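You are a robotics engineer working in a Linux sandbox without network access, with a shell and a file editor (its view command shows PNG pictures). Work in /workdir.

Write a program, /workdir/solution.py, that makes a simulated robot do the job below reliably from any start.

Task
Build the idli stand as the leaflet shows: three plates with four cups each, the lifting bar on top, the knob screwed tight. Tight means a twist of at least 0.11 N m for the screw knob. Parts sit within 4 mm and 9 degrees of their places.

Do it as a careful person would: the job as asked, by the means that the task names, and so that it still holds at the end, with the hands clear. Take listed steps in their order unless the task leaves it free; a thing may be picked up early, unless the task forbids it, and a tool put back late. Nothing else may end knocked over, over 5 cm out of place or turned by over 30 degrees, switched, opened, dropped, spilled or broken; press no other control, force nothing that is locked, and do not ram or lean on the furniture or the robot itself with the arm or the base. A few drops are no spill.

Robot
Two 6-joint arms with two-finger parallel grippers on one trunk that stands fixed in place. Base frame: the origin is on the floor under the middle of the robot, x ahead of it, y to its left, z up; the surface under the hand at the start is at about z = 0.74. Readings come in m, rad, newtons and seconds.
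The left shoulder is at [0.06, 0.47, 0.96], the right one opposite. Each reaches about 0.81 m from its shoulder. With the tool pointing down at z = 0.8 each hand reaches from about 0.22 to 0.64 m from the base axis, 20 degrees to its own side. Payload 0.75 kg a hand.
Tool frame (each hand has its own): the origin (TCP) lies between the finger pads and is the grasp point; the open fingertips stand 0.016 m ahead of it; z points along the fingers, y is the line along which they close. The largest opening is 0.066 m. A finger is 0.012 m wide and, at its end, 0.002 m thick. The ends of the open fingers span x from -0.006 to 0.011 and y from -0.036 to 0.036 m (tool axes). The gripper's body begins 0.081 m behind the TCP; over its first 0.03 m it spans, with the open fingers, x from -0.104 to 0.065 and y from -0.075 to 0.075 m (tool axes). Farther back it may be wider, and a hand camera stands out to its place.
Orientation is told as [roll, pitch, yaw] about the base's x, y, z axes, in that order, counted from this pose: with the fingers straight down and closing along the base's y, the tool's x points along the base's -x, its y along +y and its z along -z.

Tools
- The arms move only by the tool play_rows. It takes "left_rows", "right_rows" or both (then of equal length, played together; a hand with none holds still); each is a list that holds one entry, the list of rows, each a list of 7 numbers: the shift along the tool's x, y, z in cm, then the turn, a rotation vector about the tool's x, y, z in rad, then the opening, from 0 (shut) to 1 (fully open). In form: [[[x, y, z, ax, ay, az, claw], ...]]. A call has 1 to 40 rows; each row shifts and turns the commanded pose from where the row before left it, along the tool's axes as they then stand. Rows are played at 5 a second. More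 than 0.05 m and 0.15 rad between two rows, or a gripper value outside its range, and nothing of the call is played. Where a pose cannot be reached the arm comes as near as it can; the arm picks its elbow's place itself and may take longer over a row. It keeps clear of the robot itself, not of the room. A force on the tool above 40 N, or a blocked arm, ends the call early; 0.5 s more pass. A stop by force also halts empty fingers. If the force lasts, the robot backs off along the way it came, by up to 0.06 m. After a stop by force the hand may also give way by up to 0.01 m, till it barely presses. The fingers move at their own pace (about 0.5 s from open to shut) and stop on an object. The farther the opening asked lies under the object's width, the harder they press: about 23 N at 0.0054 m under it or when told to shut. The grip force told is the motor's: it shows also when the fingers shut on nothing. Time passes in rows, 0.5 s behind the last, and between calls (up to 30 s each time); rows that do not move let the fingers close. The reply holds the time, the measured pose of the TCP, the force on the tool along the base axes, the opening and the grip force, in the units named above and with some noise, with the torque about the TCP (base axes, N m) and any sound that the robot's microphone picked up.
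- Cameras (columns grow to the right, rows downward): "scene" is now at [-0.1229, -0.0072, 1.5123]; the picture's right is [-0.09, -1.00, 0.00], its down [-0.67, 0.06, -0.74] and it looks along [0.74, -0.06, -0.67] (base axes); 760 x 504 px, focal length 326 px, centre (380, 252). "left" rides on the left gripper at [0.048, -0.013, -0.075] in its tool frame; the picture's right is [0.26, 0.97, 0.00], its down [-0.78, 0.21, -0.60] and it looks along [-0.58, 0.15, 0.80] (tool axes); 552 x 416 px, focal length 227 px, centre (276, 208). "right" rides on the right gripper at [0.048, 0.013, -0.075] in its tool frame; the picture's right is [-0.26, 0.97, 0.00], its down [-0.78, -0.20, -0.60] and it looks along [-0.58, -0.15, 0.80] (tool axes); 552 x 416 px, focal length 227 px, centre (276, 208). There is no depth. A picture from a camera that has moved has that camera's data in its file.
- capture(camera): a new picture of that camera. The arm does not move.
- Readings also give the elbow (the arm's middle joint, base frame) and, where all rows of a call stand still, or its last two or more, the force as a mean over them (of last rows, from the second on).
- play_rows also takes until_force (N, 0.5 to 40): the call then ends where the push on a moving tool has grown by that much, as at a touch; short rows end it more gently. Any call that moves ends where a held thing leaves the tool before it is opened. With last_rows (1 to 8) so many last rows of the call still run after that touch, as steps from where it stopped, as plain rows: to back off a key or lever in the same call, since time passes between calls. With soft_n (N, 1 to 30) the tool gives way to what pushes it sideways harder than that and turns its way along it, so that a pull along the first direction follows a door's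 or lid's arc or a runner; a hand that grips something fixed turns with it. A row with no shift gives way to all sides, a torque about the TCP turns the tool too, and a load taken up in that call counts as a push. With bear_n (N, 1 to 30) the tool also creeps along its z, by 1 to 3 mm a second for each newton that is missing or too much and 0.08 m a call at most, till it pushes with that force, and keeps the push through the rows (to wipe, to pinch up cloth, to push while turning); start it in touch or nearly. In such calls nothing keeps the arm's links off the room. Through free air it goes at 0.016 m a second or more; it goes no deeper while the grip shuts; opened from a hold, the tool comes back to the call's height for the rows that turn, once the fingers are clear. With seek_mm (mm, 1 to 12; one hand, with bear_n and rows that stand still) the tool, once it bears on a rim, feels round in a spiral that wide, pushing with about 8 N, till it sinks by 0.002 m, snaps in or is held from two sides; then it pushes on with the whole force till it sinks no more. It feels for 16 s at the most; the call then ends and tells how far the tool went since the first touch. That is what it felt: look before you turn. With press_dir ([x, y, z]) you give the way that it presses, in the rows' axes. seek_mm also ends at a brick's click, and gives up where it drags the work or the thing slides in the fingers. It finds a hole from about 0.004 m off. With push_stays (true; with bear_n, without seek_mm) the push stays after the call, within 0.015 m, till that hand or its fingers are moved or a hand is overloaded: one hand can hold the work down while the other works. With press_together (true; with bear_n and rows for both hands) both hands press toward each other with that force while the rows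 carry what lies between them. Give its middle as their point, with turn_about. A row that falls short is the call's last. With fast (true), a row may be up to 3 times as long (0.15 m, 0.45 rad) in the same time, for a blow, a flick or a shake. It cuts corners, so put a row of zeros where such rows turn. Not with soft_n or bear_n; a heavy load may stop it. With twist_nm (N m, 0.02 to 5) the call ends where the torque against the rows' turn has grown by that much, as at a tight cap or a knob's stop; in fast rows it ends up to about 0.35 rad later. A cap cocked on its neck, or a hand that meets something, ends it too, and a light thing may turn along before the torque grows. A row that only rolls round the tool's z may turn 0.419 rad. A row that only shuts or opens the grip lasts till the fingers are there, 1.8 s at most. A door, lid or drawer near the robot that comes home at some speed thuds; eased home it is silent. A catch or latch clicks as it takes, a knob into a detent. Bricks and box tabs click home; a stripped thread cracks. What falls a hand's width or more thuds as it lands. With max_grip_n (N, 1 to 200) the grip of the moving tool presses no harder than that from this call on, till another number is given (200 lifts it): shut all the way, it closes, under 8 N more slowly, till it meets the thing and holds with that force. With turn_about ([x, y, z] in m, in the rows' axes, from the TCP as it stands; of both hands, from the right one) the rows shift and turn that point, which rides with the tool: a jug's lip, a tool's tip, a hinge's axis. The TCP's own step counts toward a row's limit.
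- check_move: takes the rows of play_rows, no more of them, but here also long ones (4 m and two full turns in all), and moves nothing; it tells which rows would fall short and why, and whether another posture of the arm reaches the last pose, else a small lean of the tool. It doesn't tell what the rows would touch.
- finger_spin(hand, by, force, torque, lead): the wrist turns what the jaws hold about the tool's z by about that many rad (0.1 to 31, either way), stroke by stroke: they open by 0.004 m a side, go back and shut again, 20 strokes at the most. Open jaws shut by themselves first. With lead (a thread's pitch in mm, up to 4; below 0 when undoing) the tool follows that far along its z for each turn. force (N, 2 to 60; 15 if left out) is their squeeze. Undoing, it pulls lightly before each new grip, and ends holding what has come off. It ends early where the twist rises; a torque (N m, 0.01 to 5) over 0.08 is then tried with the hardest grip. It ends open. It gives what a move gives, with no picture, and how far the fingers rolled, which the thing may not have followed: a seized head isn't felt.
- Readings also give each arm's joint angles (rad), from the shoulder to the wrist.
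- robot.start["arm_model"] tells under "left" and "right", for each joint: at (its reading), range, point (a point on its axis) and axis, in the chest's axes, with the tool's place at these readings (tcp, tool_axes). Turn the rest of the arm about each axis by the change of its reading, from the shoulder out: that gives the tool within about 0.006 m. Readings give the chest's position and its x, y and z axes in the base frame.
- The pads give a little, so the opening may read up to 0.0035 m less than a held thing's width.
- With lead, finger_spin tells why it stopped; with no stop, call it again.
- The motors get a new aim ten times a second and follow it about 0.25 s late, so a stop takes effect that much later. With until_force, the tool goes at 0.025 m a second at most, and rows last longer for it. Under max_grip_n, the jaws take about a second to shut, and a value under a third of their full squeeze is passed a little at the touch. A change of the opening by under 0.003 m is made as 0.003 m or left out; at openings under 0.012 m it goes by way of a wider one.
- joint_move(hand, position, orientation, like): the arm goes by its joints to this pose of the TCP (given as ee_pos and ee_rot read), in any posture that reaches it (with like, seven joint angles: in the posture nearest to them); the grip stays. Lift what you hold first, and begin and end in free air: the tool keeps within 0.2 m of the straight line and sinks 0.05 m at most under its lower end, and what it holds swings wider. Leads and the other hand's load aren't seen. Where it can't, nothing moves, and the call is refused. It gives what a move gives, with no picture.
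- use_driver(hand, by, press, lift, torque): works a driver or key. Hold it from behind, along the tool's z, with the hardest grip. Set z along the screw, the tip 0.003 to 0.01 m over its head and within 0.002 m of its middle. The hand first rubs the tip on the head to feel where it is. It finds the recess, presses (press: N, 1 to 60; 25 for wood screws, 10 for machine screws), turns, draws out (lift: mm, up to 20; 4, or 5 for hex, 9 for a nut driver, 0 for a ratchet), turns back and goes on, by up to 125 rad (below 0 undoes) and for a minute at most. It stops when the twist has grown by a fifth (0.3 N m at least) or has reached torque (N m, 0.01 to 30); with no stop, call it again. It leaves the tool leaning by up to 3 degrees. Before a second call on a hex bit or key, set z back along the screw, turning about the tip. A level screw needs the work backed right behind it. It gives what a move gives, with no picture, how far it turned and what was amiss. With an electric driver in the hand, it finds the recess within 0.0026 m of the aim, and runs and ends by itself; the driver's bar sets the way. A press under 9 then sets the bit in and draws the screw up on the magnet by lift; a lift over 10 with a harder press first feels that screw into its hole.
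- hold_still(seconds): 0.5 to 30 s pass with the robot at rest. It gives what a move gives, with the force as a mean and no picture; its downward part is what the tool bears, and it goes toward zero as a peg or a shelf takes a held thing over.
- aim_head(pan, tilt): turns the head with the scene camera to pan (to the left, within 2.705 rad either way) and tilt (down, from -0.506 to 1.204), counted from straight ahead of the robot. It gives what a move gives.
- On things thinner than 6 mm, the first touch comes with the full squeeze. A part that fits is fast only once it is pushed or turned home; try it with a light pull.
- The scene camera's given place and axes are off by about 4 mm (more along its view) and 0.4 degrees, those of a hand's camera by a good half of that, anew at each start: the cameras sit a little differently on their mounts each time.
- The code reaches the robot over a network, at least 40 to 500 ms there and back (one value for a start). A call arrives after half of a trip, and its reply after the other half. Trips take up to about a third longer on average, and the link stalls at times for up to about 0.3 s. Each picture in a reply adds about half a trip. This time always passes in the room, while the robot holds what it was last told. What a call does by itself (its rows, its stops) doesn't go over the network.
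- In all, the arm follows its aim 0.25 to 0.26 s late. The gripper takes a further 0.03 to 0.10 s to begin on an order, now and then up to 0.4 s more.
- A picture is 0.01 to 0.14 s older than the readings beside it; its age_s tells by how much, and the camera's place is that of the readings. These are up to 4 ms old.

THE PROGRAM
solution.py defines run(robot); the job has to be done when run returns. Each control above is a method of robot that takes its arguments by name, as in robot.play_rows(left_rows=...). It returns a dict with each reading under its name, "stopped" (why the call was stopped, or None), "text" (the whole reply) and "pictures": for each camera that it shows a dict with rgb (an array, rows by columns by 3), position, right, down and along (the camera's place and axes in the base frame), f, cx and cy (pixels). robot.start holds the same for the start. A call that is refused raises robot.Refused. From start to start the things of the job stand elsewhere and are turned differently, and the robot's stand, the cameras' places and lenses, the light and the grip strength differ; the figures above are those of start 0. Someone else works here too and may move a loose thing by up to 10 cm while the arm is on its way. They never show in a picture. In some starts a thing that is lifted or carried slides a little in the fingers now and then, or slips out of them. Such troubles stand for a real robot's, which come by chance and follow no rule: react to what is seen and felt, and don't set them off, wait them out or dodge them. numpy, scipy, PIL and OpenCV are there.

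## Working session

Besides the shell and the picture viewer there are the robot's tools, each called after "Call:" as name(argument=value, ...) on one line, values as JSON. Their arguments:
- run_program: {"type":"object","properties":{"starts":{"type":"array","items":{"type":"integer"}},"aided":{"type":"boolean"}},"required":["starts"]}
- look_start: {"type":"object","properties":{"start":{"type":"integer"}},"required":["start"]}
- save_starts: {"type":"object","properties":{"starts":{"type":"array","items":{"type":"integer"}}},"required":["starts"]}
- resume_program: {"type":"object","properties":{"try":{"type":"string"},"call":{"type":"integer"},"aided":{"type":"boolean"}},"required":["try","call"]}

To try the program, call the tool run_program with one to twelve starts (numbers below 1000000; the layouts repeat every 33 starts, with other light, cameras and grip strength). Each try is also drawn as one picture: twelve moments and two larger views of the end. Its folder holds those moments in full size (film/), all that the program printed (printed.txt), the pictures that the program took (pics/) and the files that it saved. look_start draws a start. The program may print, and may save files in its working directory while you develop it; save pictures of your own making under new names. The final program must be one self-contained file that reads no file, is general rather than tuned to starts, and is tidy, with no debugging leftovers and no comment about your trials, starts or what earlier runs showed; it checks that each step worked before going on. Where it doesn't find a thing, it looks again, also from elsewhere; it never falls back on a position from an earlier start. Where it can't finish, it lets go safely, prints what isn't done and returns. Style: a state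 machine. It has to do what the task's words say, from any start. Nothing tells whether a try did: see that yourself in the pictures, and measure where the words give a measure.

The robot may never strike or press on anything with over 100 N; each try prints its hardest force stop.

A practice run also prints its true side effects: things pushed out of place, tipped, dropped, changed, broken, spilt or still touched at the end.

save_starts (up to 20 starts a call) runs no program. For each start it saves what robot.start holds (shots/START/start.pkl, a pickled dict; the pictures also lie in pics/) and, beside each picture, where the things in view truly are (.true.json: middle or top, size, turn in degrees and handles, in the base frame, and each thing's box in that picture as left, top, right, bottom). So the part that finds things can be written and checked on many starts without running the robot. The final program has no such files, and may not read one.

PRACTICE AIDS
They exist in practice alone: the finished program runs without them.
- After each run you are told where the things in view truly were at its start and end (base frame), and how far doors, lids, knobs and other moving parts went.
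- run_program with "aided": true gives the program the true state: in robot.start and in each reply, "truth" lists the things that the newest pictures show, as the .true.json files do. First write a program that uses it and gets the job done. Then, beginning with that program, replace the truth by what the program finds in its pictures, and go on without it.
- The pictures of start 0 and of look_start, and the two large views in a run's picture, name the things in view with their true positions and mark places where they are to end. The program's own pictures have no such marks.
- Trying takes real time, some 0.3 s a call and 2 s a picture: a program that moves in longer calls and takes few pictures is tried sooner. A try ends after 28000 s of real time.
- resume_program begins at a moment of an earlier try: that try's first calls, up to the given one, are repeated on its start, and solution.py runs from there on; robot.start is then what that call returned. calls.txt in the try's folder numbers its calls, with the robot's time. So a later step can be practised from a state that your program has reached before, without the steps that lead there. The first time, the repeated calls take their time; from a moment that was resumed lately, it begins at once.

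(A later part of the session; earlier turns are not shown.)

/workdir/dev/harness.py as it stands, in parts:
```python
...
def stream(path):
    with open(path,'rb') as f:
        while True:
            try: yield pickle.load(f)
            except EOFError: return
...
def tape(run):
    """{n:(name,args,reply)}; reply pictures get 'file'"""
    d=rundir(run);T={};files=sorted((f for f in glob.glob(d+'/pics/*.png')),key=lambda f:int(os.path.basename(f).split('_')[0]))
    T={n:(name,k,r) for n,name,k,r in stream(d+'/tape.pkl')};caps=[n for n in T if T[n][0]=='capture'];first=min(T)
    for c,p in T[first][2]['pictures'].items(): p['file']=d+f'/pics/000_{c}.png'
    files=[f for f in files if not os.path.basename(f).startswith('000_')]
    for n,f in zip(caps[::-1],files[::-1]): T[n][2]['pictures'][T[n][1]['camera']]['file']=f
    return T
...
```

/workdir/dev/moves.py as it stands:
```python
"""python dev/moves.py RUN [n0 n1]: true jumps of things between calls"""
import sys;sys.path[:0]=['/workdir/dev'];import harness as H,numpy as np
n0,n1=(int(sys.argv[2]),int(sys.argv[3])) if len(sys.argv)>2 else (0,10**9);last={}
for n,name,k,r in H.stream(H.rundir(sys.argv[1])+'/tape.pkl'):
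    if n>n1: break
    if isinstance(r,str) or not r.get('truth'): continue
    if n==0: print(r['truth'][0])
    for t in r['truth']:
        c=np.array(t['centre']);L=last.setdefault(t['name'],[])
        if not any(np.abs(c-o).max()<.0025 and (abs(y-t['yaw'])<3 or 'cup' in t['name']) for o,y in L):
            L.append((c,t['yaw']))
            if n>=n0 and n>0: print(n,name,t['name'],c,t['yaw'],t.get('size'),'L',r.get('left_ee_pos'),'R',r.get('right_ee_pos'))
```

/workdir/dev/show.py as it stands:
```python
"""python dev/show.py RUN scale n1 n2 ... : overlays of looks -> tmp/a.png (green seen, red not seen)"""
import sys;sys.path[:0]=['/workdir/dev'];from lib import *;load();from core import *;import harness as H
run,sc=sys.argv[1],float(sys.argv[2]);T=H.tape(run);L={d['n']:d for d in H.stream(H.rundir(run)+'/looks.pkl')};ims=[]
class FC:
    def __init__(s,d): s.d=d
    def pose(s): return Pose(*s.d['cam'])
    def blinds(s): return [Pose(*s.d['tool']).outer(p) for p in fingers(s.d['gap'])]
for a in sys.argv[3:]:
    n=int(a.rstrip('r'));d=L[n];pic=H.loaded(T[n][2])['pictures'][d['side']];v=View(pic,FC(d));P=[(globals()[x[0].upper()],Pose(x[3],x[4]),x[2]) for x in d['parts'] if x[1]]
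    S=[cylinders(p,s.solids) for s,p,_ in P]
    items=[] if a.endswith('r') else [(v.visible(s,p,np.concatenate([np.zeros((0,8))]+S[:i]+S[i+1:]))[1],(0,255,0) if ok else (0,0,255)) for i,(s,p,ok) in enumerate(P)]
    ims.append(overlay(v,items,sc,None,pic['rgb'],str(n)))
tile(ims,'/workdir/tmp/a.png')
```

Call:
run_program(starts=[18,21,23,24,28,29,30,44,35,47,46,43], aided=true)

```text
start 18: the program ran to its end; ended at 1176 s after 460 calls; force stops 0; side effects: none; picture: runs/024_start18/film.png
truly, at the start (base frame, m): idli stand middle [0.501, 0.008, 0.841], turned -90.0 degrees; idli plate middle [0.678, 0.436, 0.774], turned -28.0 degrees; idli cup middle [0.417, -0.148, 0.765], turned -90.0 degrees; idli cup middle [0.409, -0.266, 0.765], turned -1.0 degrees; idli cup middle [0.373, -0.37, 0.76], turned -136.0 degrees; idli cup middle [0.515, -0.154, 0.765], turned 104.0 degrees; idli plate middle [0.623, 0.204, 0.774], turned -79.0 degrees; idli cup middle [0.481, -0.227, 0.765], turned 107.0 degrees; idli cup middle [0.497, -0.312, 0.765], turned -90.0 degrees; idli cup middle [0.564, -0.241, 0.765], turned 180.0 degrees; idli cup middle [0.497, -0.402, 0.756], turned -176.0 degrees; idli plate middle [0.417, 0.44, 0.774], turned -91.0 degrees; idli cup middle [0.605, -0.397, 0.756], turned 103.0 degrees; idli cup middle [0.69, -0.113, 0.765], turned -90.0 degrees; idli cup middle [0.642, -0.226, 0.765], turned 113.0 degrees; idli cup middle [0.68, -0.305, 0.765], turned -79.0 degrees
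truly, at the end (base frame, m): idli stand middle [0.397, -0.028, 0.841], turned -121.0 degrees; idli plate middle [0.397, -0.028, 0.891], turned -120.0 degrees; idli cup middle [0.349, -0.039, 0.768], turned 27.0 degrees; idli cup middle [0.352, -0.044, 0.818], turned -43.0 degrees; idli cup middle [0.387, 0.02, 0.768], turned 113.0 degrees; idli plate middle [0.396, -0.028, 0.791], turned -124.0 degrees; idli cup middle [0.405, -0.074, 0.768], turned 127.0 degrees; idli cup middle [0.382, 0.016, 0.818], turned -23.0 degrees; idli cup middle [0.443, -0.016, 0.868], turned -93.0 degrees; idli plate middle [0.397, -0.028, 0.841], turned -116.0 degrees; idli cup middle [0.41, -0.074, 0.868], turned 119.0 degrees; idli cup middle [0.352, -0.04, 0.868], turned -110.0 degrees; idli cup middle [0.411, -0.072, 0.818], turned 143.0 degrees; idli cup middle [0.386, 0.018, 0.868], turned -38.0 degrees; lifting bar middle [0.397, -0.028, 0.922], turned -121.0 degrees; screw knob middle [0.397, -0.028, 0.941], turned -44.0 degrees
fetch: the cup is not where it was
The stand is built and the knob is tight.
seated 17 tight True troubles 1 real 1557 cpu 111

start 21: the program ran to its end; ended at 1278 s after 467 calls; force stops 0; side effects: none; picture: runs/024_start21/film.png
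truly, at the start (base frame, m): idli stand middle [0.429, -0.046, 0.841], turned 117.0 degrees; idli plate middle [0.657, 0.354, 0.774], turned 94.0 degrees; idli cup middle [0.367, -0.198, 0.765], turned -90.0 degrees; idli cup middle [0.328, -0.281, 0.765], turned 7.0 degrees; idli cup middle [0.367, -0.362, 0.765], turned -90.0 degrees; idli cup middle [0.447, -0.198, 0.765], turned -90.0 degrees; idli plate middle [0.6, 0.149, 0.774], turned -175.0 degrees; idli cup middle [0.441, -0.272, 0.765], turned -51.0 degrees; idli cup middle [0.502, -0.442, 0.756], turned -100.0 degrees; idli cup middle [0.527, -0.198, 0.765], turned -90.0 degrees; idli cup middle [0.389, -0.45, 0.756], turned -21.0 degrees; idli plate middle [0.401, 0.326, 0.774], turned -68.0 degrees; idli cup middle [0.487, -0.357, 0.765], turned 106.0 degrees; idli cup middle [0.66, -0.142, 0.756], turned -101.0 degrees; idli cup middle [0.687, -0.282, 0.756], turned 61.0 degrees; idli cup middle [0.743, -0.369, 0.756], turned -162.0 degrees
truly, at the end (base frame, m): idli stand middle [0.384, -0.057, 0.841], turned 138.0 degrees; idli plate middle [0.384, -0.057, 0.891], turned 45.0 degrees; idli cup middle [0.38, -0.009, 0.818], turned 50.0 degrees; idli cup middle [0.337, -0.064, 0.818], turned -44.0 degrees; idli plate middle [0.384, -0.057, 0.791], turned 138.0 degrees; idli cup middle [0.386, -0.103, 0.768], turned -24.0 degrees; idli cup middle [0.337, -0.057, 0.868], turned -37.0 degrees; idli cup middle [0.337, -0.059, 0.768], turned -73.0 degrees; idli cup middle [0.432, -0.058, 0.868], turned 52.0 degrees; idli plate middle [0.384, -0.057, 0.841], turned -128.0 degrees; idli cup middle [0.389, -0.104, 0.818], turned 138.0 degrees; idli cup middle [0.386, -0.009, 0.868], turned 91.0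 degrees; idli cup middle [0.384, -0.103, 0.868], turned -105.0 degrees; lifting bar middle [0.384, -0.057, 0.922], turned -41.0 degrees; screw knob middle [0.384, -0.057, 0.941], turned 160.0 degrees; blue chopping board middle [0.487, -0.28, 0.744], turned -90.0 degrees
fetch: the fingers have closed to 0 mm on the cup
The stand is built and the knob is tight.
seated 17 tight True troubles 1 real 1658 cpu 141

start 23: the program ran to its end; ended at 1304 s after 461 calls; force stops 0; side effects: none; picture: runs/024_start23/film.png
truly, at the start (base frame, m): idli stand middle [0.485, -0.052, 0.841], turned 6.0 degrees; idli plate middle [0.623, 0.326, 0.774], turned -90.0 degrees; idli cup middle [0.411, -0.19, 0.765], turned -92.0 degrees; idli cup middle [0.409, -0.272, 0.765], turned -92.0 degrees; idli cup middle [0.407, -0.354, 0.765], turned -92.0 degrees; idli cup middle [0.489, -0.267, 0.765], turned -166.0 degrees; idli plate middle [0.623, 0.154, 0.774], turned -79.0 degrees; idli cup middle [0.392, -0.455, 0.756], turned 41.0 degrees; idli cup middle [0.533, -0.444, 0.756], turned 65.0 degrees; idli cup middle [0.571, -0.195, 0.765], turned -92.0 degrees; idli cup middle [0.569, -0.277, 0.765], turned -92.0 degrees; idli plate middle [0.451, 0.326, 0.774], turned -68.0 degrees; idli cup middle [0.513, -0.357, 0.765], turned 86.0 degrees; idli cup middle [0.67, -0.172, 0.765], turned -30.0 degrees; idli cup middle [0.681, -0.261, 0.765], turned 116.0 degrees; idli cup middle [0.674, -0.362, 0.765], turned 52.0 degrees
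truly, at the end (base frame, m): idli stand middle [0.396, -0.056, 0.841], turned 46.0 degrees; idli plate middle [0.395, -0.056, 0.891], turned -134.0 degrees; idli cup middle [0.395, -0.103, 0.868], turned 169.0 degrees; idli plate middle [0.396, -0.056, 0.791], turned -132.0 degrees; idli cup middle [0.394, -0.007, 0.868], turned 11.0 degrees; idli cup middle [0.443, -0.055, 0.868], turned 131.0 degrees; idli cup middle [0.349, -0.06, 0.768], turned -77.0 degrees; idli cup middle [0.399, -0.102, 0.768], turned -58.0 degrees; idli plate middle [0.396, -0.056, 0.841], turned -134.0 degrees; idli cup middle [0.35, -0.057, 0.818], turned 134.0 degrees; idli cup middle [0.397, -0.103, 0.818], turned 161.0 degrees; idli cup middle [0.345, -0.057, 0.868], turned 102.0 degrees; lifting bar middle [0.396, -0.057, 0.922], turned -44.0 degrees; screw knob middle [0.396, -0.056, 0.941], turned 169.0 degrees
carry: the right arm was stopped on its way
The stand is built and the knob is tight.
seated 17 tight True troubles 1 real 1667 cpu 125

start 24: the program ran to its end; ended at 1024 s after 427 calls; force stops 0; side effects: none; picture: runs/024_start24/film.png
truly, at the start (base frame, m): idli stand middle [0.39, -0.004, 0.841], turned -74.0 degrees; idli plate middle [0.523, 0.376, 0.774], turned -90.0 degrees; idli cup middle [0.329, -0.143, 0.765], turned 40.0 degrees; idli cup middle [0.314, -0.301, 0.765], turned 147.0 degrees; idli cup middle [0.48, -0.396, 0.756], turned 2.0 degrees; idli cup middle [0.309, -0.218, 0.765], turned 91.0 degrees; idli plate middle [0.523, 0.204, 0.774], turned -79.0 degrees; idli cup middle [0.397, -0.23, 0.765], turned -90.0 degrees; idli cup middle [0.313, -0.394, 0.756], turned 12.0 degrees; idli cup middle [0.477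, -0.148, 0.765], turned -90.0 degrees; idli cup middle [0.401, -0.312, 0.765], turned -4.0 degrees; idli plate middle [0.32, 0.355, 0.774], turned -9.0 degrees; idli cup middle [0.4, -0.404, 0.756], turned 6.0 degrees; idli cup middle [0.604, -0.061, 0.756], turned -170.0 degrees; idli cup middle [0.619, -0.246, 0.756], turned 167.0 degrees; idli cup middle [0.582, -0.343, 0.765], turned 113.0 degrees
truly, at the end (base frame, m): idli stand middle [0.345, -0.008, 0.841], turned -35.0 degrees; idli plate middle [0.344, -0.009, 0.891], turned -128.0 degrees; idli cup middle [0.298, -0.014, 0.868], turned 72.0 degrees; idli cup middle [0.299, -0.016, 0.768], turned 115.0 degrees; idli plate middle [0.345, -0.008, 0.791], turned -125.0 degrees; idli cup middle [0.352, -0.055, 0.768], turned -68.0 degrees; idli cup middle [0.338, 0.04, 0.868], turned 9.0 degrees; idli cup middle [0.299, -0.016, 0.818], turned 44.0 degrees; idli plate middle [0.345, -0.009, 0.841], turned -37.0 degrees; idli cup middle [0.393, -0.003, 0.868], turned 86.0 degrees; idli cup middle [0.35, -0.055, 0.868], turned 150.0 degrees; lifting bar middle [0.344, -0.009, 0.922], turned -126.0 degrees; screw knob middle [0.345, -0.008, 0.941], turned -3.0 degrees; green chopping board middle [0.437, 0.29, 0.744], turned -90.0 degrees; blue chopping board middle [0.437, -0.23, 0.744], turned -90.0 degrees
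The stand is built and the knob is tight.
seated 17 tight True troubles 0 real 1420 cpu 97

start 28: the program ran to its end; ended at 1261 s after 469 calls; force stops 0; side effects: none; picture: runs/024_start28/film.png
truly, at the start (base frame, m): idli stand middle [0.439, 0.03, 0.841], turned -88.0 degrees; idli plate middle [0.546, 0.46, 0.774], turned 77.0 degrees; idli cup middle [0.38, -0.155, 0.765], turned -2.0 degrees; idli cup middle [0.298, -0.405, 0.756], turned -60.0 degrees; idli cup middle [0.292, -0.33, 0.765], turned 0.0 degrees; idli cup middle [0.295, -0.222, 0.765], turned -110.0 degrees; idli plate middle [0.506, 0.21, 0.774], turned 7.0 degrees; idli cup middle [0.466, -0.41, 0.756], turned -50.0 degrees; idli cup middle [0.49, -0.153, 0.765], turned -40.0 degrees; idli cup middle [0.402, -0.232, 0.765], turned 139.0 degrees; idli cup middle [0.477, -0.23, 0.765], turned -90.0 degrees; idli plate middle [0.342, 0.415, 0.774], turned 177.0 degrees; idli cup middle [0.477, -0.312, 0.765], turned -90.0 degrees; idli cup middle [0.589, -0.09, 0.761], turned -26.0 degrees; idli cup middle [0.557, -0.23, 0.765], turned -90.0 degrees; idli cup middle [0.583, -0.348, 0.765], turned 17.0 degrees
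truly, at the end (base frame, m): idli stand middle [0.337, 0.002, 0.841], turned -122.0 degrees; idli plate middle [0.336, 0.002, 0.891], turned 62.0 degrees; idli cup middle [0.323, 0.047, 0.868], turned -70.0 degrees; idli cup middle [0.349, -0.044, 0.768], turned -105.0 degrees; idli plate middle [0.337, 0.002, 0.791], turned -30.0 degrees; idli cup middle [0.35, -0.044, 0.868], turned -31.0 degrees; idli cup middle [0.292, -0.011, 0.768], turned 165.0 degrees; idli plate middle [0.337, 0.002, 0.841], turned 147.0 degrees; idli cup middle [0.382, 0.015, 0.868], turned -23.0 degrees; idli cup middle [0.327, 0.049, 0.818], turned -60.0 degrees; idli cup middle [0.291, -0.008, 0.818], turned -63.0 degrees; idli cup middle [0.291, -0.013, 0.868], turned 115.0 degrees; lifting bar middle [0.336, 0.002, 0.922], turned -122.0 degrees; screw knob middle [0.337, 0.002, 0.941], turned -8.0 degrees; green chopping board middle [0.437, 0.29, 0.744], turned -90.0 degrees; blue chopping board middle [0.437, -0.23, 0.744], turned -90.0 degrees
fetch: the right arm was stopped on its way
fetch: the fingers have closed to 0 mm on the cup
fetch: the right arm was stopped on its way
The stand is built and the knob is tight.
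seated 17 tight True troubles 3 real 1604 cpu 109

start 29: the program ran to its end; ended at 1111 s after 443 calls; force stops 0; side effects: none; picture: runs/024_start29/film.png
truly, at the start (base frame, m): idli stand middle [0.43, -0.016, 0.841], turned 178.0 degrees; idli plate middle [0.583, 0.453, 0.774], turned -7.0 degrees; idli cup middle [0.424, -0.408, 0.756], turned -135.0 degrees; idli cup middle [0.512, -0.405, 0.756], turned -148.0 degrees; idli cup middle [0.333, -0.402, 0.756], turned 16.0 degrees; idli cup middle [0.447, -0.148, 0.765], turned -90.0 degrees; idli plate middle [0.573, 0.204, 0.774], turned -79.0 degrees; idli cup middle [0.477, -0.221, 0.765], turned 170.0 degrees; idli cup middle [0.447, -0.312, 0.765], turned -90.0 degrees; idli cup middle [0.557, -0.172, 0.765], turned -27.0 degrees; idli cup middle [0.349, -0.209, 0.765], turned -11.0 degrees; idli plate middle [0.365, 0.433, 0.774], turned -91.0 degrees; idli cup middle [0.527, -0.312, 0.765], turned -90.0 degrees; idli cup middle [0.599, -0.059, 0.756], turned -105.0 degrees; idli cup middle [0.698, -0.22, 0.756], turned 165.0 degrees; idli cup middle [0.673, -0.334, 0.756], turned -41.0 degrees
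truly, at the end (base frame, m): idli stand middle [0.354, -0.013, 0.841], turned 147.0 degrees; idli plate middle [0.354, -0.013, 0.891], turned -32.0 degrees; idli cup middle [0.343, 0.036, 0.868], turned -133.0 degrees; idli cup middle [0.364, -0.059, 0.868], turned -132.0 degrees; idli cup middle [0.31, -0.022, 0.818], turned 75.0 degrees; idli plate middle [0.355, -0.013, 0.791], turned -125.0 degrees; idli cup middle [0.364, -0.059, 0.768], turned -165.0 degrees; idli cup middle [0.346, 0.035, 0.818], turned -35.0 degrees; idli plate middle [0.355, -0.013, 0.841], turned -124.0 degrees; idli cup middle [0.309, -0.021, 0.768], turned -167.0 degrees; idli cup middle [0.401, -0.001, 0.868], turned -107.0 degrees; idli cup middle [0.308, -0.023, 0.868], turned 17.0 degrees; lifting bar middle [0.354, -0.013, 0.922], turned 146.0 degrees; screw knob middle [0.354, -0.013, 0.941], turned 96.0 degrees; green chopping board middle [0.487, 0.29, 0.744], turned -90.0 degrees
The stand is built and the knob is tight.
seated 17 tight True troubles 0 real 1491 cpu 92

start 30: the program ran to its end; ended at 1137 s after 446 calls; force stops 0; side effects: none; picture: runs/024_start30/film.png
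truly, at the start (base frame, m): idli stand middle [0.401, 0.004, 0.841], turned 71.0 degrees; idli plate middle [0.568, 0.462, 0.773], turned -173.0 degrees; idli cup middle [0.367, -0.394, 0.756], turned 114.0 degrees; idli cup middle [0.317, -0.23, 0.765], turned -90.0 degrees; idli cup middle [0.317, -0.312, 0.765], turned -90.0 degrees; idli cup middle [0.345, -0.158, 0.765], turned -25.0 degrees; idli plate middle [0.523, 0.204, 0.774], turned -79.0 degrees; idli cup middle [0.457, -0.409, 0.756], turned -90.0 degrees; idli cup middle [0.397, -0.312, 0.765], turned -90.0 degrees; idli cup middle [0.428, -0.145, 0.765], turned 68.0 degrees; idli cup middle [0.503, -0.142, 0.765], turned -87.0 degrees; idli plate middle [0.351, 0.376, 0.774], turned -68.0 degrees; idli cup middle [0.479, -0.339, 0.765], turned -105.0 degrees; idli cup middle [0.566, -0.045, 0.756], turned 135.0 degrees; idli cup middle [0.622, -0.23, 0.756], turned 87.0 degrees; idli cup middle [0.584, -0.405, 0.756], turned -46.0 degrees
truly, at the end (base frame, m): idli stand middle [0.337, 0.001, 0.841], turned 58.0 degrees; idli plate middle [0.338, 0.001, 0.891], turned 148.0 degrees; idli cup middle [0.385, 0.013, 0.868], turned -170.0 degrees; idli plate middle [0.337, 0.002, 0.791], turned -120.0 degrees; idli cup middle [0.291, -0.009, 0.868], turned -25.0 degrees; idli cup middle [0.291, -0.009, 0.818], turned -42.0 degrees; idli cup middle [0.325, 0.049, 0.768], turned 98.0 degrees; idli cup middle [0.291, -0.01, 0.768], turned -60.0 degrees; idli plate middle [0.337, 0.001, 0.841], turned -123.0 degrees; idli cup middle [0.327, 0.048, 0.868], turned -93.0 degrees; idli cup middle [0.349, -0.045, 0.868], turned -3.0 degrees; lifting bar middle [0.337, 0.001, 0.922], turned -125.0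 degrees; screw knob middle [0.337, 0.001, 0.941], turned -160.0 degrees; green chopping board middle [0.437, 0.29, 0.744], turned -90.0 degrees; blue chopping board middle [0.437, -0.23, 0.744], turned -90.0 degrees
fetch: the left arm was stopped on its way
fetch: the cup is not where it was
The stand is built and the knob is tight.
seated 17 tight True troubles 2 real 1515 cpu 105

start 44: the program ran to its end; ended at 1141 s after 478 calls; force stops 1, the hardest at 40 N; side effects: none; picture: runs/024_start44/film.png
truly, at the start (base frame, m): idli stand middle [0.412, 0.013, 0.841], turned -103.0 degrees; idli plate middle [0.523, 0.376, 0.774], turned -90.0 degrees; idli cup middle [0.317, -0.148, 0.765], turned -90.0 degrees; idli cup middle [0.366, -0.387, 0.756], turned 58.0 degrees; idli cup middle [0.278, -0.33, 0.765], turned 16.0 degrees; idli cup middle [0.397, -0.148, 0.765], turned -90.0 degrees; idli plate middle [0.523, 0.204, 0.774], turned -79.0 degrees; idli cup middle [0.404, -0.267, 0.765], turned -119.0 degrees; idli cup middle [0.446, -0.408, 0.756], turned -148.0 degrees; idli cup middle [0.477, -0.148, 0.765], turned -90.0 degrees; idli cup middle [0.477, -0.23, 0.765], turned -90.0 degrees; idli plate middle [0.325, 0.358, 0.774], turned 100.0 degrees; idli cup middle [0.293, -0.233, 0.765], turned -150.0 degrees; idli cup middle [0.587, -0.129, 0.765], turned 171.0 degrees; idli cup middle [0.624, -0.216, 0.761], turned -49.0 degrees; idli cup middle [0.588, -0.382, 0.761], turned -160.0 degrees
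truly, at the end (base frame, m): idli stand middle [0.341, -0.012, 0.841], turned -121.0 degrees; idli plate middle [0.341, -0.012, 0.891], turned -121.0 degrees; idli cup middle [0.331, 0.035, 0.868], turned 136.0 degrees; idli cup middle [0.296, -0.024, 0.818], turned 80.0 degrees; idli cup middle [0.325, 0.032, 0.768], turned -67.0 degrees; idli plate middle [0.341, -0.012, 0.791], turned -115.0 degrees; idli cup middle [0.33, 0.035, 0.818], turned -66.0 degrees; idli cup middle [0.387, 0.002, 0.868], turned -72.0 degrees; idli cup middle [0.357, -0.056, 0.768], turned -72.0 degrees; idli plate middle [0.341, -0.011, 0.841], turned 59.0 degrees; idli cup middle [0.297, -0.029, 0.768], turned -132.0 degrees; idli cup middle [0.295, -0.022, 0.868], turned -2.0 degrees; idli cup middle [0.352, -0.057, 0.868], turned 8.0 degrees; lifting bar middle [0.34, -0.012, 0.922], turned -121.0 degrees; screw knob middle [0.341, -0.012, 0.941], turned 5.0 degrees; green chopping board middle [0.437, 0.29, 0.744], turned -90.0 degrees
lower: the left arm was stopped on its way
carry: the plate is not held as it was
carry: the left arm finds no free way
carry: the left arm finds no free way
let_go: the left arm cannot reach
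fetch: the plate is not where it was
fetch: the fingers have closed to 0 mm on the cup
The stand is built and the knob is tight.
seated 17 tight True troubles 7 real 1565 cpu 135

start 35: the program ran to its end; ended at 1125 s after 452 calls; force stops 0; side effects: none; picture: runs/024_start35/film.png
truly, at the start (base frame, m): idli stand middle [0.453, -0.045, 0.841], turned -84.0 degrees; idli plate middle [0.523, 0.326, 0.774], turned -90.0 degrees; idli cup middle [0.328, -0.196, 0.765], turned 83.0 degrees; idli cup middle [0.291, -0.316, 0.765], turned -22.0 degrees; idli cup middle [0.36, -0.459, 0.756], turned -38.0 degrees; idli cup middle [0.506, -0.451, 0.756], turned 75.0 degrees; idli plate middle [0.523, 0.154, 0.774], turned -79.0 degrees; idli cup middle [0.397, -0.28, 0.765], turned -90.0 degrees; idli cup middle [0.284, -0.422, 0.76], turned 1.0 degrees; idli cup middle [0.435, -0.209, 0.765], turned 47.0 degrees; idli cup middle [0.399, -0.385, 0.765], turned -1.0 degrees; idli plate middle [0.351, 0.326, 0.774], turned -68.0 degrees; idli cup middle [0.495, -0.362, 0.765], turned 99.0 degrees; idli cup middle [0.579, -0.078, 0.756], turned -119.0 degrees; idli cup middle [0.642, -0.281, 0.756], turned 25.0 degrees; idli cup middle [0.648, -0.459, 0.756], turned -13.0 degrees
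truly, at the end (base frame, m): idli stand middle [0.347, -0.05, 0.841], turned -124.0 degrees; idli plate middle [0.347, -0.05, 0.891], turned -126.0 degrees; idli cup middle [0.34, -0.003, 0.868], turned 48.0 degrees; idli cup middle [0.354, -0.095, 0.868], turned 116.0 degrees; idli plate middle [0.347, -0.05, 0.791], turned -123.0 degrees; idli cup middle [0.302, -0.059, 0.768], turned -43.0 degrees; idli cup middle [0.301, -0.061, 0.818], turned 91.0 degrees; idli cup middle [0.338, -0.002, 0.768], turned 86.0 degrees; idli cup middle [0.337, -0.002, 0.818], turned 102.0 degrees; idli plate middle [0.347, -0.049, 0.841], turned -122.0 degrees; idli cup middle [0.357, -0.094, 0.818], turned 128.0 degrees; idli cup middle [0.357, -0.095, 0.768], turned -77.0 degrees; idli cup middle [0.393, -0.042, 0.868], turned 79.0 degrees; idli cup middle [0.3, -0.056, 0.868], turned 42.0 degrees; lifting bar middle [0.347, -0.05, 0.922], turned -34.0 degrees; screw knob middle [0.347, -0.05, 0.941], turned -118.0 degrees
carry: the right arm was stopped on its way
carry: the bar is not held as it was
The stand is built and the knob is tight.
seated 17 tight True troubles 2 real 1550 cpu 131

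start 47: the program ran to its end; ended at 1122 s after 431 calls; force stops 0; side effects: none; picture: runs/024_start47/film.png
truly, at the start (base frame, m): idli stand middle [0.493, -0.038, 0.841], turned 179.0 degrees; idli plate middle [0.534, 0.32, 0.774], turned -94.0 degrees; idli cup middle [0.309, -0.453, 0.756], turned -57.0 degrees; idli cup middle [0.472, -0.435, 0.756], turned -96.0 degrees; idli cup middle [0.317, -0.362, 0.765], turned -90.0 degrees; idli cup middle [0.397, -0.198, 0.765], turned -90.0 degrees; idli plate middle [0.522, 0.149, 0.774], turned -83.0 degrees; idli cup middle [0.479, -0.267, 0.765], turned -158.0 degrees; idli cup middle [0.395, -0.45, 0.756], turned -26.0 degrees; idli cup middle [0.319, -0.197, 0.765], turned 30.0 degrees; idli cup middle [0.319, -0.289, 0.765], turned 23.0 degrees; idli plate middle [0.364, 0.383, 0.774], turned 89.0 degrees; idli cup middle [0.477, -0.362, 0.765], turned -90.0 degrees; idli cup middle [0.624, -0.11, 0.756], turned 119.0 degrees; idli cup middle [0.613, -0.271, 0.76], turned 161.0 degrees; idli cup middle [0.549, -0.456, 0.756], turned -43.0 degrees
truly, at the end (base frame, m): idli stand middle [0.353, -0.044, 0.841], turned 142.0 degrees; idli plate middle [0.353, -0.044, 0.841], turned -127.0 degrees; idli cup middle [0.307, -0.053, 0.868], turned 20.0 degrees; idli cup middle [0.346, 0.002, 0.868], turned -29.0 degrees; idli plate middle [0.353, -0.045, 0.791], turned -126.0 degrees; idli cup middle [0.307, -0.052, 0.768], turned -121.0 degrees; idli cup middle [0.401, -0.036, 0.868], turned 60.0 degrees; idli cup middle [0.359, -0.092, 0.768], turned 40.0 degrees; idli plate middle [0.352, -0.045, 0.891], turned 54.0 degrees; idli cup middle [0.358, -0.09, 0.818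], turned -50.0 degrees; idli cup middle [0.347, 0.004, 0.818], turned 101.0 degrees; idli cup middle [0.307, -0.051, 0.818], turned 177.0 degrees; idli cup middle [0.36, -0.092, 0.868], turned -4.0 degrees; lifting bar middle [0.353, -0.045, 0.922], turned -126.0 degrees; screw knob middle [0.353, -0.044, 0.941], turned -105.0 degrees; blue chopping board middle [0.437, -0.28, 0.744], turned -90.0 degrees
The stand is built and the knob is tight.
seated 17 tight True troubles 0 real 1497 cpu 98

start 46: the program ran to its end; ended at 1170 s after 458 calls; force stops 0; side effects: none; picture: runs/024_start46/film.png
truly, at the start (base frame, m): idli stand middle [0.464, -0.054, 0.841], turned -95.0 degrees; idli plate middle [0.627, 0.39, 0.774], turned 19.0 degrees; idli cup middle [0.346, -0.278, 0.765], turned 81.0 degrees; idli cup middle [0.556, -0.282, 0.765], turned 102.0 degrees; idli cup middle [0.344, -0.38, 0.765], turned -126.0 degrees; idli cup middle [0.447, -0.198, 0.765], turned -90.0 degrees; idli plate middle [0.573, 0.154, 0.774], turned -79.0 degrees; idli cup middle [0.54, -0.45, 0.756], turned -87.0 degrees; idli cup middle [0.447, -0.376, 0.765], turned -87.0 degrees; idli cup middle [0.527, -0.198, 0.765], turned -90.0 degrees; idli cup middle [0.481, -0.268, 0.765], turned 178.0 degrees; idli plate middle [0.369, 0.366, 0.774], turned -82.0 degrees; idli cup middle [0.426, -0.457, 0.756], turned 165.0 degrees; idli cup middle [0.662, -0.172, 0.761], turned 164.0 degrees; idli cup middle [0.709, -0.26, 0.756], turned -39.0 degrees; idli cup middle [0.67, -0.388, 0.761], turned 75.0 degrees
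truly, at the end (base frame, m): idli stand middle [0.389, -0.059, 0.841], turned -128.0 degrees; idli plate middle [0.389, -0.059, 0.891], turned -34.0 degrees; idli cup middle [0.398, -0.105, 0.768], turned 86.0 degrees; idli cup middle [0.341, -0.069, 0.818], turned -80.0 degrees; idli plate middle [0.389, -0.059, 0.791], turned -124.0 degrees; idli cup middle [0.399, -0.107, 0.868], turned -49.0 degrees; idli cup middle [0.397, -0.106, 0.818], turned -56.0 degrees; idli cup middle [0.381, -0.012, 0.768], turned -60.0 degrees; idli cup middle [0.342, -0.068, 0.768], turned -148.0 degrees; idli plate middle [0.389, -0.059, 0.841], turned -34.0 degrees; idli cup middle [0.38, -0.012, 0.868], turned -119.0 degrees; idli cup middle [0.381, -0.012, 0.818], turned 129.0 degrees; idli cup middle [0.437, -0.049, 0.868], turned -23.0 degrees; idli cup middle [0.341, -0.068, 0.868], turned 162.0 degrees; lifting bar middle [0.389, -0.059, 0.922], turned -38.0 degrees; screw knob middle [0.389, -0.059, 0.941], turned -40.0 degrees
fetch: the plate is not where it was
The stand is built and the knob is tight.
seated 17 tight True troubles 1 real 1559 cpu 133

start 43: the program ran to its end; ended at 1225 s after 466 calls; force stops 0; side effects: none; picture: runs/024_start43/film.png
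truly, at the start (base frame, m): idli stand middle [0.532, -0.032, 0.841], turned -89.0 degrees; idli plate middle [0.645, 0.387, 0.774], turned -68.0 degrees; idli cup middle [0.377, -0.21, 0.765], turned 177.0 degrees; idli cup middle [0.367, -0.28, 0.765], turned -90.0 degrees; idli cup middle [0.45, -0.353, 0.765], turned 27.0 degrees; idli cup middle [0.447, -0.198, 0.765], turned -90.0 degrees; idli plate middle [0.607, 0.178, 0.774], turned 77.0 degrees; idli cup middle [0.543, -0.252, 0.765], turned 33.0 degrees; idli cup middle [0.349, -0.446, 0.756], turned -108.0 degrees; idli cup middle [0.337, -0.356, 0.765], turned 77.0 degrees; idli cup middle [0.525, -0.446, 0.756], turned -145.0 degrees; idli plate middle [0.437, 0.403, 0.774], turned -84.0 degrees; idli cup middle [0.439, -0.456, 0.756], turned -98.0 degrees; idli cup middle [0.607, -0.164, 0.765], turned 114.0 degrees; idli cup middle [0.671, -0.286, 0.756], turned -127.0 degrees; idli cup middle [0.731, -0.384, 0.756], turned -143.0 degrees
truly, at the end (base frame, m): idli stand middle [0.383, -0.053, 0.841], turned -119.0 degrees; idli plate middle [0.384, -0.053, 0.891], turned -120.0 degrees; idli cup middle [0.399, -0.097, 0.768], turned -70.0 degrees; idli cup middle [0.395, -0.098, 0.818], turned 54.0 degrees; idli cup middle [0.369, -0.006, 0.768], turned -63.0 degrees; idli plate middle [0.384, -0.053, 0.791], turned 63.0 degrees; idli cup middle [0.431, -0.04, 0.868], turned -18.0 degrees; idli cup middle [0.372, -0.008, 0.818], turned 133.0 degrees; idli cup middle [0.397, -0.099, 0.868], turned -110.0 degrees; idli plate middle [0.383, -0.053, 0.841], turned -121.0 degrees; idli cup middle [0.372, -0.006, 0.868], turned -14.0 degrees; idli cup middle [0.34, -0.067, 0.768], turned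 115.0 degrees; idli cup middle [0.338, -0.064, 0.818], turned -98.0 degrees; idli cup middle [0.338, -0.065, 0.868], turned -97.0 degrees; lifting bar middle [0.316, 0.165, 0.752], turned -90.0 degrees; screw knob middle [0.432, 0.156, 0.762], turned 49.0 degrees
fetch: the fingers have closed to 12 mm on the bar
Not done: step 8 (bar), step 9 (knob), screwing the knob tight
seated 15 tight False troubles 1 real 1424 cpu 197
```

```bash
cd /workdir; grep -n "B4 at" runs/024_start43/log.txt | head -3; awk '$1>=300' runs/024_start43/log.txt | grep -v "choose -> search\|search -> choose" | cut -c1-200 | awk '/B4 at/{f=1} f' | head -70; python dev/moves.py 024_start43 280 500 | grep -i "bar\|knob" | cut -c1-200
```

```text
367: 304    802 choose -> fetch cpu 9.0 B4 at [0.316 0.159 0.743] tilt 34 left lean 36 worth -6.3 seat None
 304    802 choose -> fetch cpu 9.0 B4 at [0.316 0.159 0.743] tilt 34 left lean 36 worth -6.3 seat None
 305    816       move r 0.035 miss [ 0.5 -0.8  2.3] [-0.1 -0.3 -0.3] F [ 3.3 -0.5  1.8]
 306    822       move l 0.035 miss [ 3.6 -3.6  4.4] [-0.4 -0.7 -0.6] F [-0.6  2.   0.9]
 307    822    look l B4:56/2.5 K5:65
 308    826       move l 0.008 miss [ 3.3 -2.6  1.5] [-0.1 -0.4 -0.1] F [-1.7  1.4  1.2]
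 309    828       move l 0.004 miss [-0.2  1.6  1.6] [ 0.1 -0.2 -0.6] F [ 3.3 -3.4 -2.6]
 310    830 fetch RAISED Trouble('the fingers have closed to 12 mm on the bar')
 312    835       move l 0.008 miss [-0.9  0.7 -2.5] [ 0.3  0.5 -0.2] F [-0.4  0.6 -4.2]
 312    835 recover -> choose cpu 0.0 
 312    835 choose -> examine cpu 0.0 
 313    841       move l 0.035 miss [-0.3 -0.4 -0.9] [ 0.  -0.1 -0.1] F [ 2.9 -4.3 -0.5]
 314    841    look l b4?:19 C16:57 C7:59 C8:53 C15:51 C11:64/1.6 C6:53/2.1 K5:63
 314    841 examine -> choose cpu 1.3 
 315    844       move l 0.035 miss [-0.2 -1.  -0.6] [ 0.2 -0.  -0.1] F [ 3.9 -4.2 -1.2]
 316    844    look l c16?:45 C7:51 c8?:47 c15?:33 C11:58/1.6 c6?:49 K5:80
 317    850       move l 0.035 miss [ 0.4 -0.2 -0.2] [ 0.3 -0.1 -0.1] F [ 0.3 -1.2  2.5]
 318    850    look l C8:61 K5:71
 319    860       move l 0.035 miss [-0.9  0.7  0.1] [-0.1  0.4 -0.1] F [-4.   1.6 -0.3]
 320    860    look l P3:57 c16?:32 c7?:37 c8?:38/1.2 c15?:38 c11?:35/2.4 C17:52/1.3 K5:79 C13:51/1.4 c6?:12
 320    860 choose -> examine cpu 0.0 
 321    867       move l 0.035 miss [-0.2 -0.1  0.3] [-0.  -0.  -0.3] F [ 3.9 -3.8 -0.8]
 322    867    look l b4?:12/13.3 c16?:41 K5:74
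 322    867 examine -> choose cpu 1.7 
 323    872       move l 0.035 miss [-1.1 -0.  -1.9] [0.2 0.2 0.1] F [ 1.6  0.6 -3.5]
 325    879       move l 0.035 miss [-1.1 -0.8 -0.5] [ 0.1  0.2 -0.3] F [0.8 0.3 2.8]
 326    879    look l K5:82
 327    883       move l 0.035 miss [-1.2  1.8 -0.2] [0.2 0.3 0.2] F [-3.8  2.3 -0.5]
 328    883    look l K5:64
 329    887       move l 0.035 miss [-0.5  1.1 -0.6] [ 0.  -0.1  0.2] F [-9.4  3.3 -1.7]
 330    887    look l 
 331    892       move l 0.035 miss [-0.8 -0.6 -1.6] [-0.   0.2 -0.2] F [ 4.5 -0.9  1.3]
 332    892    look l 
 333    895       move l 0.035 miss [ 0.1  1.  -0.8] [-0.1  0.3  0. ] F [-5.   0.2 -1.8]
 334    895    look l 
 335    899       move l 0.035 miss [-0.7  1.4 -1.1] [-0.2  0.2 -0.2] F [-7.5  1.1 -1.1]
 336    899    look l 
 337    904       move l 0.035 miss [ 1.  -0.2 -1.7] [ 0.1 -0.   0.3] F [ 4.4 -4.5 -0.4]
 338    904    look l C16:66/4.0 c7?:42 C15:60/1.3 c8?:31/2.2 K5:71
 339    908       move l 0.035 miss [ 0.7 -0.   0.2] [ 0.2 -0.1 -0.3] F [-6.3  5.2 -0.8]
 340    908    look l c7?:50 C6:63 k5?:27
 341    912       move l 0.035 miss [-1.7  0.2 -1.9] [ 0.5  0.2 -0.2] F [ 5.6 -3.9 -0.9]
 342    912    look l 
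 343    917       move l 0.035 miss [-0.4  0.8 -1.2] [-0.2 -0.2  0.1] F [ 3.5 -0.3  3.2]
 344    921       move r 0.035 miss [-1.   1.5  0.9] [ 0.2  0.2 -0.1] F [-3.  -4.5 -1.6]
 345    921    look r P3:73/1.3 C17:58/1.3 C12:65/1.8 C13:60/1.7 C16:55 C15:66
 346    926       move r 0.035 miss [-0.7  1.7  0.4] [ 0.2 -0.  -0. ] F [-6.3 -5.6 -1.4]
 347    926    look r C12:74 c15?:49/2.6 k5?:28
 348    930       move r 0.035 miss [ 0.3 -1.9 -0.1] [-0.1  0.3 -0. ] F [ 4.1  2.2 -1.4]
 349    930    look r 
 350    934       move r 0.035 miss [-0.7 -0.1 -0.8] [0.4 0.1 0.2] F [ 3.4  2.9 -1.3]
 351    934    look r 
 352    938       move r 0.035 miss [-0.5 -1.7  0.1] [ 0.4  0.3 -0.3] F [-5.3 -2.4 -1.5]
 353    938    look r C9:63 C10:62
 354    943       move r 0.035 miss [-0.1 -0.8 -0.5] [0.1 0.2 0.1] F [-8.8 -3.  -2.1]
 355    943    look r 
 356    948       move r 0.035 miss [ 1.4 -0.6  1.2] [ 0.1 -0.4  0.3] F [ 3.6 -0.3  0.1]
 357    948    look r 
 358    951       move r 0.035 miss [-0.6 -0.1  0.4] [0.2 0.1 0. ] F [-4.7 -0.2 -1.6]
 359    951    look r 
 360    954       move r 0.035 miss [-0.2  0.4  0.3] [-0.1  0.1  0.2] F [-8.2 -0.3 -0.6]
 361    954    look r 
 362    959       move r 0.035 miss [ 1.3 -0.4  0.8] [ 0.  -0.4 -0. ] F [ 3.6 -0.3  2.4]
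 363    962       move l 0.035 miss [ 0.6 -2.7  1.1] [-0.3  0.2  0.1] F [ 0.9 -0.9  1.5]
 364    962    look l c16?:44 c7?:46 c8?:42 c15?:27 c11?:48/1.5 C6:54 K5:74
 365    969       move l 0.035 miss [-0.1  0.   0.8] [-0.   0.2 -0.1] F [ 0.8 -0.5  2.6]
 366    969    look l C8:63 K5:73
 366    969 choose -> examine cpu 0.0 
 367    975       move l 0.035 miss [-0.4 -2.9  2.3] [-0.5 -0.4 -0.2] F [-2.7  2.3  0.5]
 368    975    look l b4?:27/1.3 C16:52 C7:54 c8?:49 c15?:47 C11:53 C6:57 K5:61
 369    981       move l 0.035 miss [-0.1 -0.7  0.4] [-0.  -0.1  0. ] F [ 0.  -0.2  1.5]Traceback (most recent call last):
  File "/workdir/dev/moves.py", line 11, in <module>
    L.append((c,t['yaw']))
                ~^^^^^^^
KeyError: 'yaw'
```

```bash
cd /workdir; sed -i "s/t\['yaw'\]/t.get('yaw',0)/g; s/t.get('size'),/'tilt',t.get('tilt'),/" dev/moves.py; python dev/moves.py 024_start43 1 500 | grep -i "bar\|knob" | cut -c1-200; python dev/show.py 024_start43 1.5 307 314 316 318
```

```text
234 capture lifting bar [0.316 0.164 0.752] -89.0 tilt 38 L None R None
234 capture screw knob [0.432 0.156 0.762] 49.0 tilt 0 L None R None
```

View /workdir/tmp/a.png

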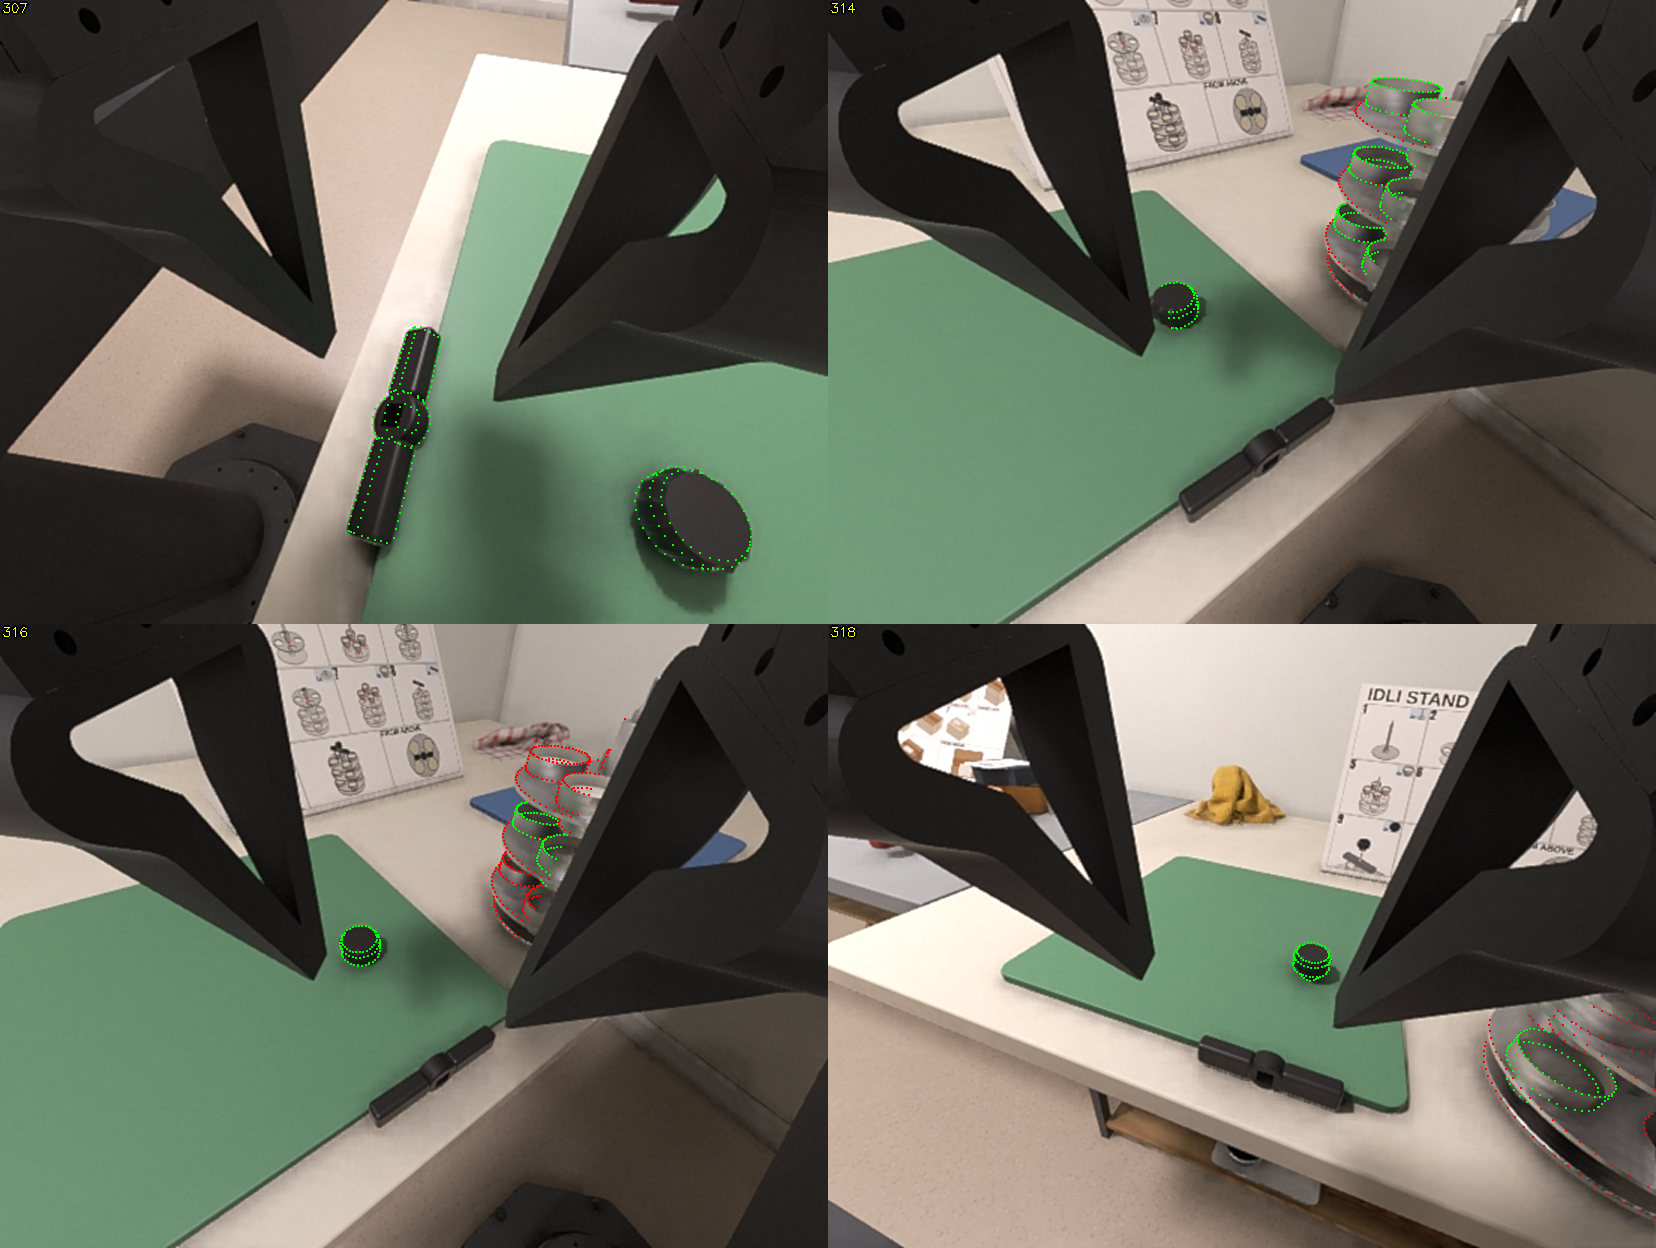

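```bash
cd /workdir; cat > tmp/why.py <<'E'
import sys,glob;sys.path[:0]=['/workdir/dev'];import harness as H
for run in sys.argv[1:]:
  for d in sorted(glob.glob('/workdir/runs/'+run+'*')):
    for n,name,k,r in H.stream(d+'/tape.pkl'):
        if isinstance(r,str): print(d[-11:],n,name,'REFUSED',r[:150])
        elif (r.get('stopped') or any('out of reach' in x for x in r)) and 'twist_nm' not in k: print(d[-11:],n,name,list(k)[0][:5],str(r.get('stopped'))[:130],[(x+str(r[x]))[:200] for x in r if 'out of reach' in x])
E
python tmp/why.py 024; for r in 21 28; do grep -B7 -A6 "closed to" runs/024_start$r/log.txt | cut -c1-160; echo; done
```

```text
024_start18 1 play_rows left_ None ['left hand out of reach, approached as far as the arm canrow 3 (row 3: joint 5 at its end (1 is at the shoulder); short by 0.026 m and 0.0 rad)']
024_start21 1 play_rows left_ None ['left hand out of reach, approached as far as the arm canrow 2 (row 2: the arm is stretched; short by 0.009 m and 0.0 rad)']
024_start23 1 play_rows left_ None ['left hand out of reach, approached as far as the arm canrow 2 (row 2: joint 5 at its end (1 is at the shoulder); short by 0.005 m and 0.0 rad)']
024_start23 128 play_rows right stopped in row 8 (right hand): the held thing left the tool; the commanded pose is now the measured one []
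024_start24 1 play_rows left_ None ['left hand out of reach, approached as far as the arm canrow 1 (row 1: the arm is stretched; short by 0.016 m and 0.0 rad)']
024_start28 182 play_rows right stopped in row 6 (right hand): the held thing left the tool; the commanded pose is now the measured one []
024_start28 300 play_rows right stopped in row 6 (right hand): the held thing left the tool; the commanded pose is now the measured one []
024_start30 67 play_rows left_ stopped in row 9 (left hand): the held thing left the tool; the commanded pose is now the measured one []
024_start35 1 play_rows left_ None ['left hand out of reach, approached as far as the arm canrow 1 (row 1: the arm is stretched; short by 0.011 m and 0.0 rad)']
024_start35 178 play_rows right stopped in row 6 (right hand): the held thing left the tool; the commanded pose is now the measured one []
024_start43 1 play_rows left_ None ['left hand out of reach, approached as far as the arm canrow 2 (row 2: the arm is stretched; short by 0.022 m and 0.0 rad)']
024_start44 1 play_rows left_ None ['left hand out of reach, approached as far as the arm canrow 3 (row 3: the arm is stretched; short by 0.028 m and 0.0 rad)']
024_start44 161 play_rows left_ stopped in row 15 (left hand): the force on the tool passed its limit at 40 N (the readings are from after the stop); the commande []
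024_start44 169 play_rows left_ stopped in row 3 (left hand): the force on the tool changed by as much as was asked; the commanded pose now lies on the row's line []
024_start46 1 play_rows left_ None ['left hand out of reach, approached as far as the arm canrow 3 (row 3: the arm is stretched; short by 0.029 m and 0.0 rad)']
024_start47 1 play_rows left_ None ['left hand out of reach, approached as far as the arm canrow 3 (row 3: the arm is stretched; short by 0.011 m and 0.0 rad)']
 104    314    look l S0:56/2.8 P2:75/4.6 C6:70 C8:61 C11:52 c10?:43
 104    314 verify -> choose cpu 0.7 miss 0.0 0.0mm 0.0deg
 104    314 choose -> fetch cpu 0.1 C6 at [ 0.366 -0.199  0.749] tilt 0 right lean 40 worth 3.6 seat 2
 105    322       move l 0.035 miss [0.9 0.2 1.3] [-0.2 -0.1 -0.1] F [ 3.3 -1.3  1.7]
 106    328       move r 0.035 miss [0.5 0.3 2.1] [ 0.1 -0.2 -0.1] F [-1.4 -4.9  1.4]
 107    328    look r C6:77/2.0 c7?:48/1.5 C8:72/1.9 C11:65 c9?:48 c14?:35/1.3
 108    332       move r 0.008 miss [0.6 1.2 0.9] [ 0.3 -0.1 -0.1] F [-1.2 -0.5  2.4]
 109    336 fetch RAISED Trouble('the fingers have closed to 0 mm on the cup')
 111    340       move r 0.008 miss [ 0.  -1.1  0.5] [-0.4 -0.3  0.1] F [ 0.9  0.  -3.4]
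 111    340 recover -> choose cpu 0.0 
 111    340 choose -> examine cpu 0.0 
 112    347       move r 0.035 miss [-0.6  0.2 -0.7] [-0.1  0.2 -0.1] F [ 4.5  3.7 -1.4]
 113    347    look r P2:67/2.0 C7:89/1.3 c6?:-2 C13:81 C11:81 C8:77 C9:71 C10:68
 113    347 examine -> choose cpu 3.9 

 202    567    look r P2:83 C9:78/2.3 B4:62 C16:76/1.3 K5:69
 202    567 verify -> choose cpu 0.2 miss 0.0 -0.0mm 0.0deg
 202    567 choose -> fetch cpu 0.1 C15 at [ 0.555 -0.233  0.749] tilt 0 right lean 40 worth 3.8 seat 6
 203    576       move r 0.035 miss [ 1.  -1.2  1.4] [-0.2 -0.4 -0.2] F [ 5.9  5.6 -1.6]
 204    576    look r C15:74 c10?:49/2.9 C17:60/1.4 C14:52
 205    581       move r 0.008 miss [3.1 0.9 4.2] [ 0.2 -0.9 -0.3] F [-4.6 -5.5  1. ]
 206    583       move r 0.004 miss [-0.  -1.3 -1.7] [-0.1 -0.2  0. ] F [1.3 1.7 0.9]
 207    586 fetch RAISED Trouble('the fingers have closed to 0 mm on the cup')
 209    591       move r 0.008 miss [-0.1 -1.7  0.5] [-0.4  0.1 -0. ] F [-0.1 -1.3 -3.2]
 209    591 recover -> choose cpu 0.0 
 209    591 choose -> examine cpu 0.0 
 210    596       move r 0.035 miss [-0.2  0.4  0.3] [ 0.2  0.3 -0.1] F [ 5.2  3.  -0.3]
 211    596    look r c15?:8/3.8 C17:78
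 211    596 examine -> choose cpu 2.6 
```

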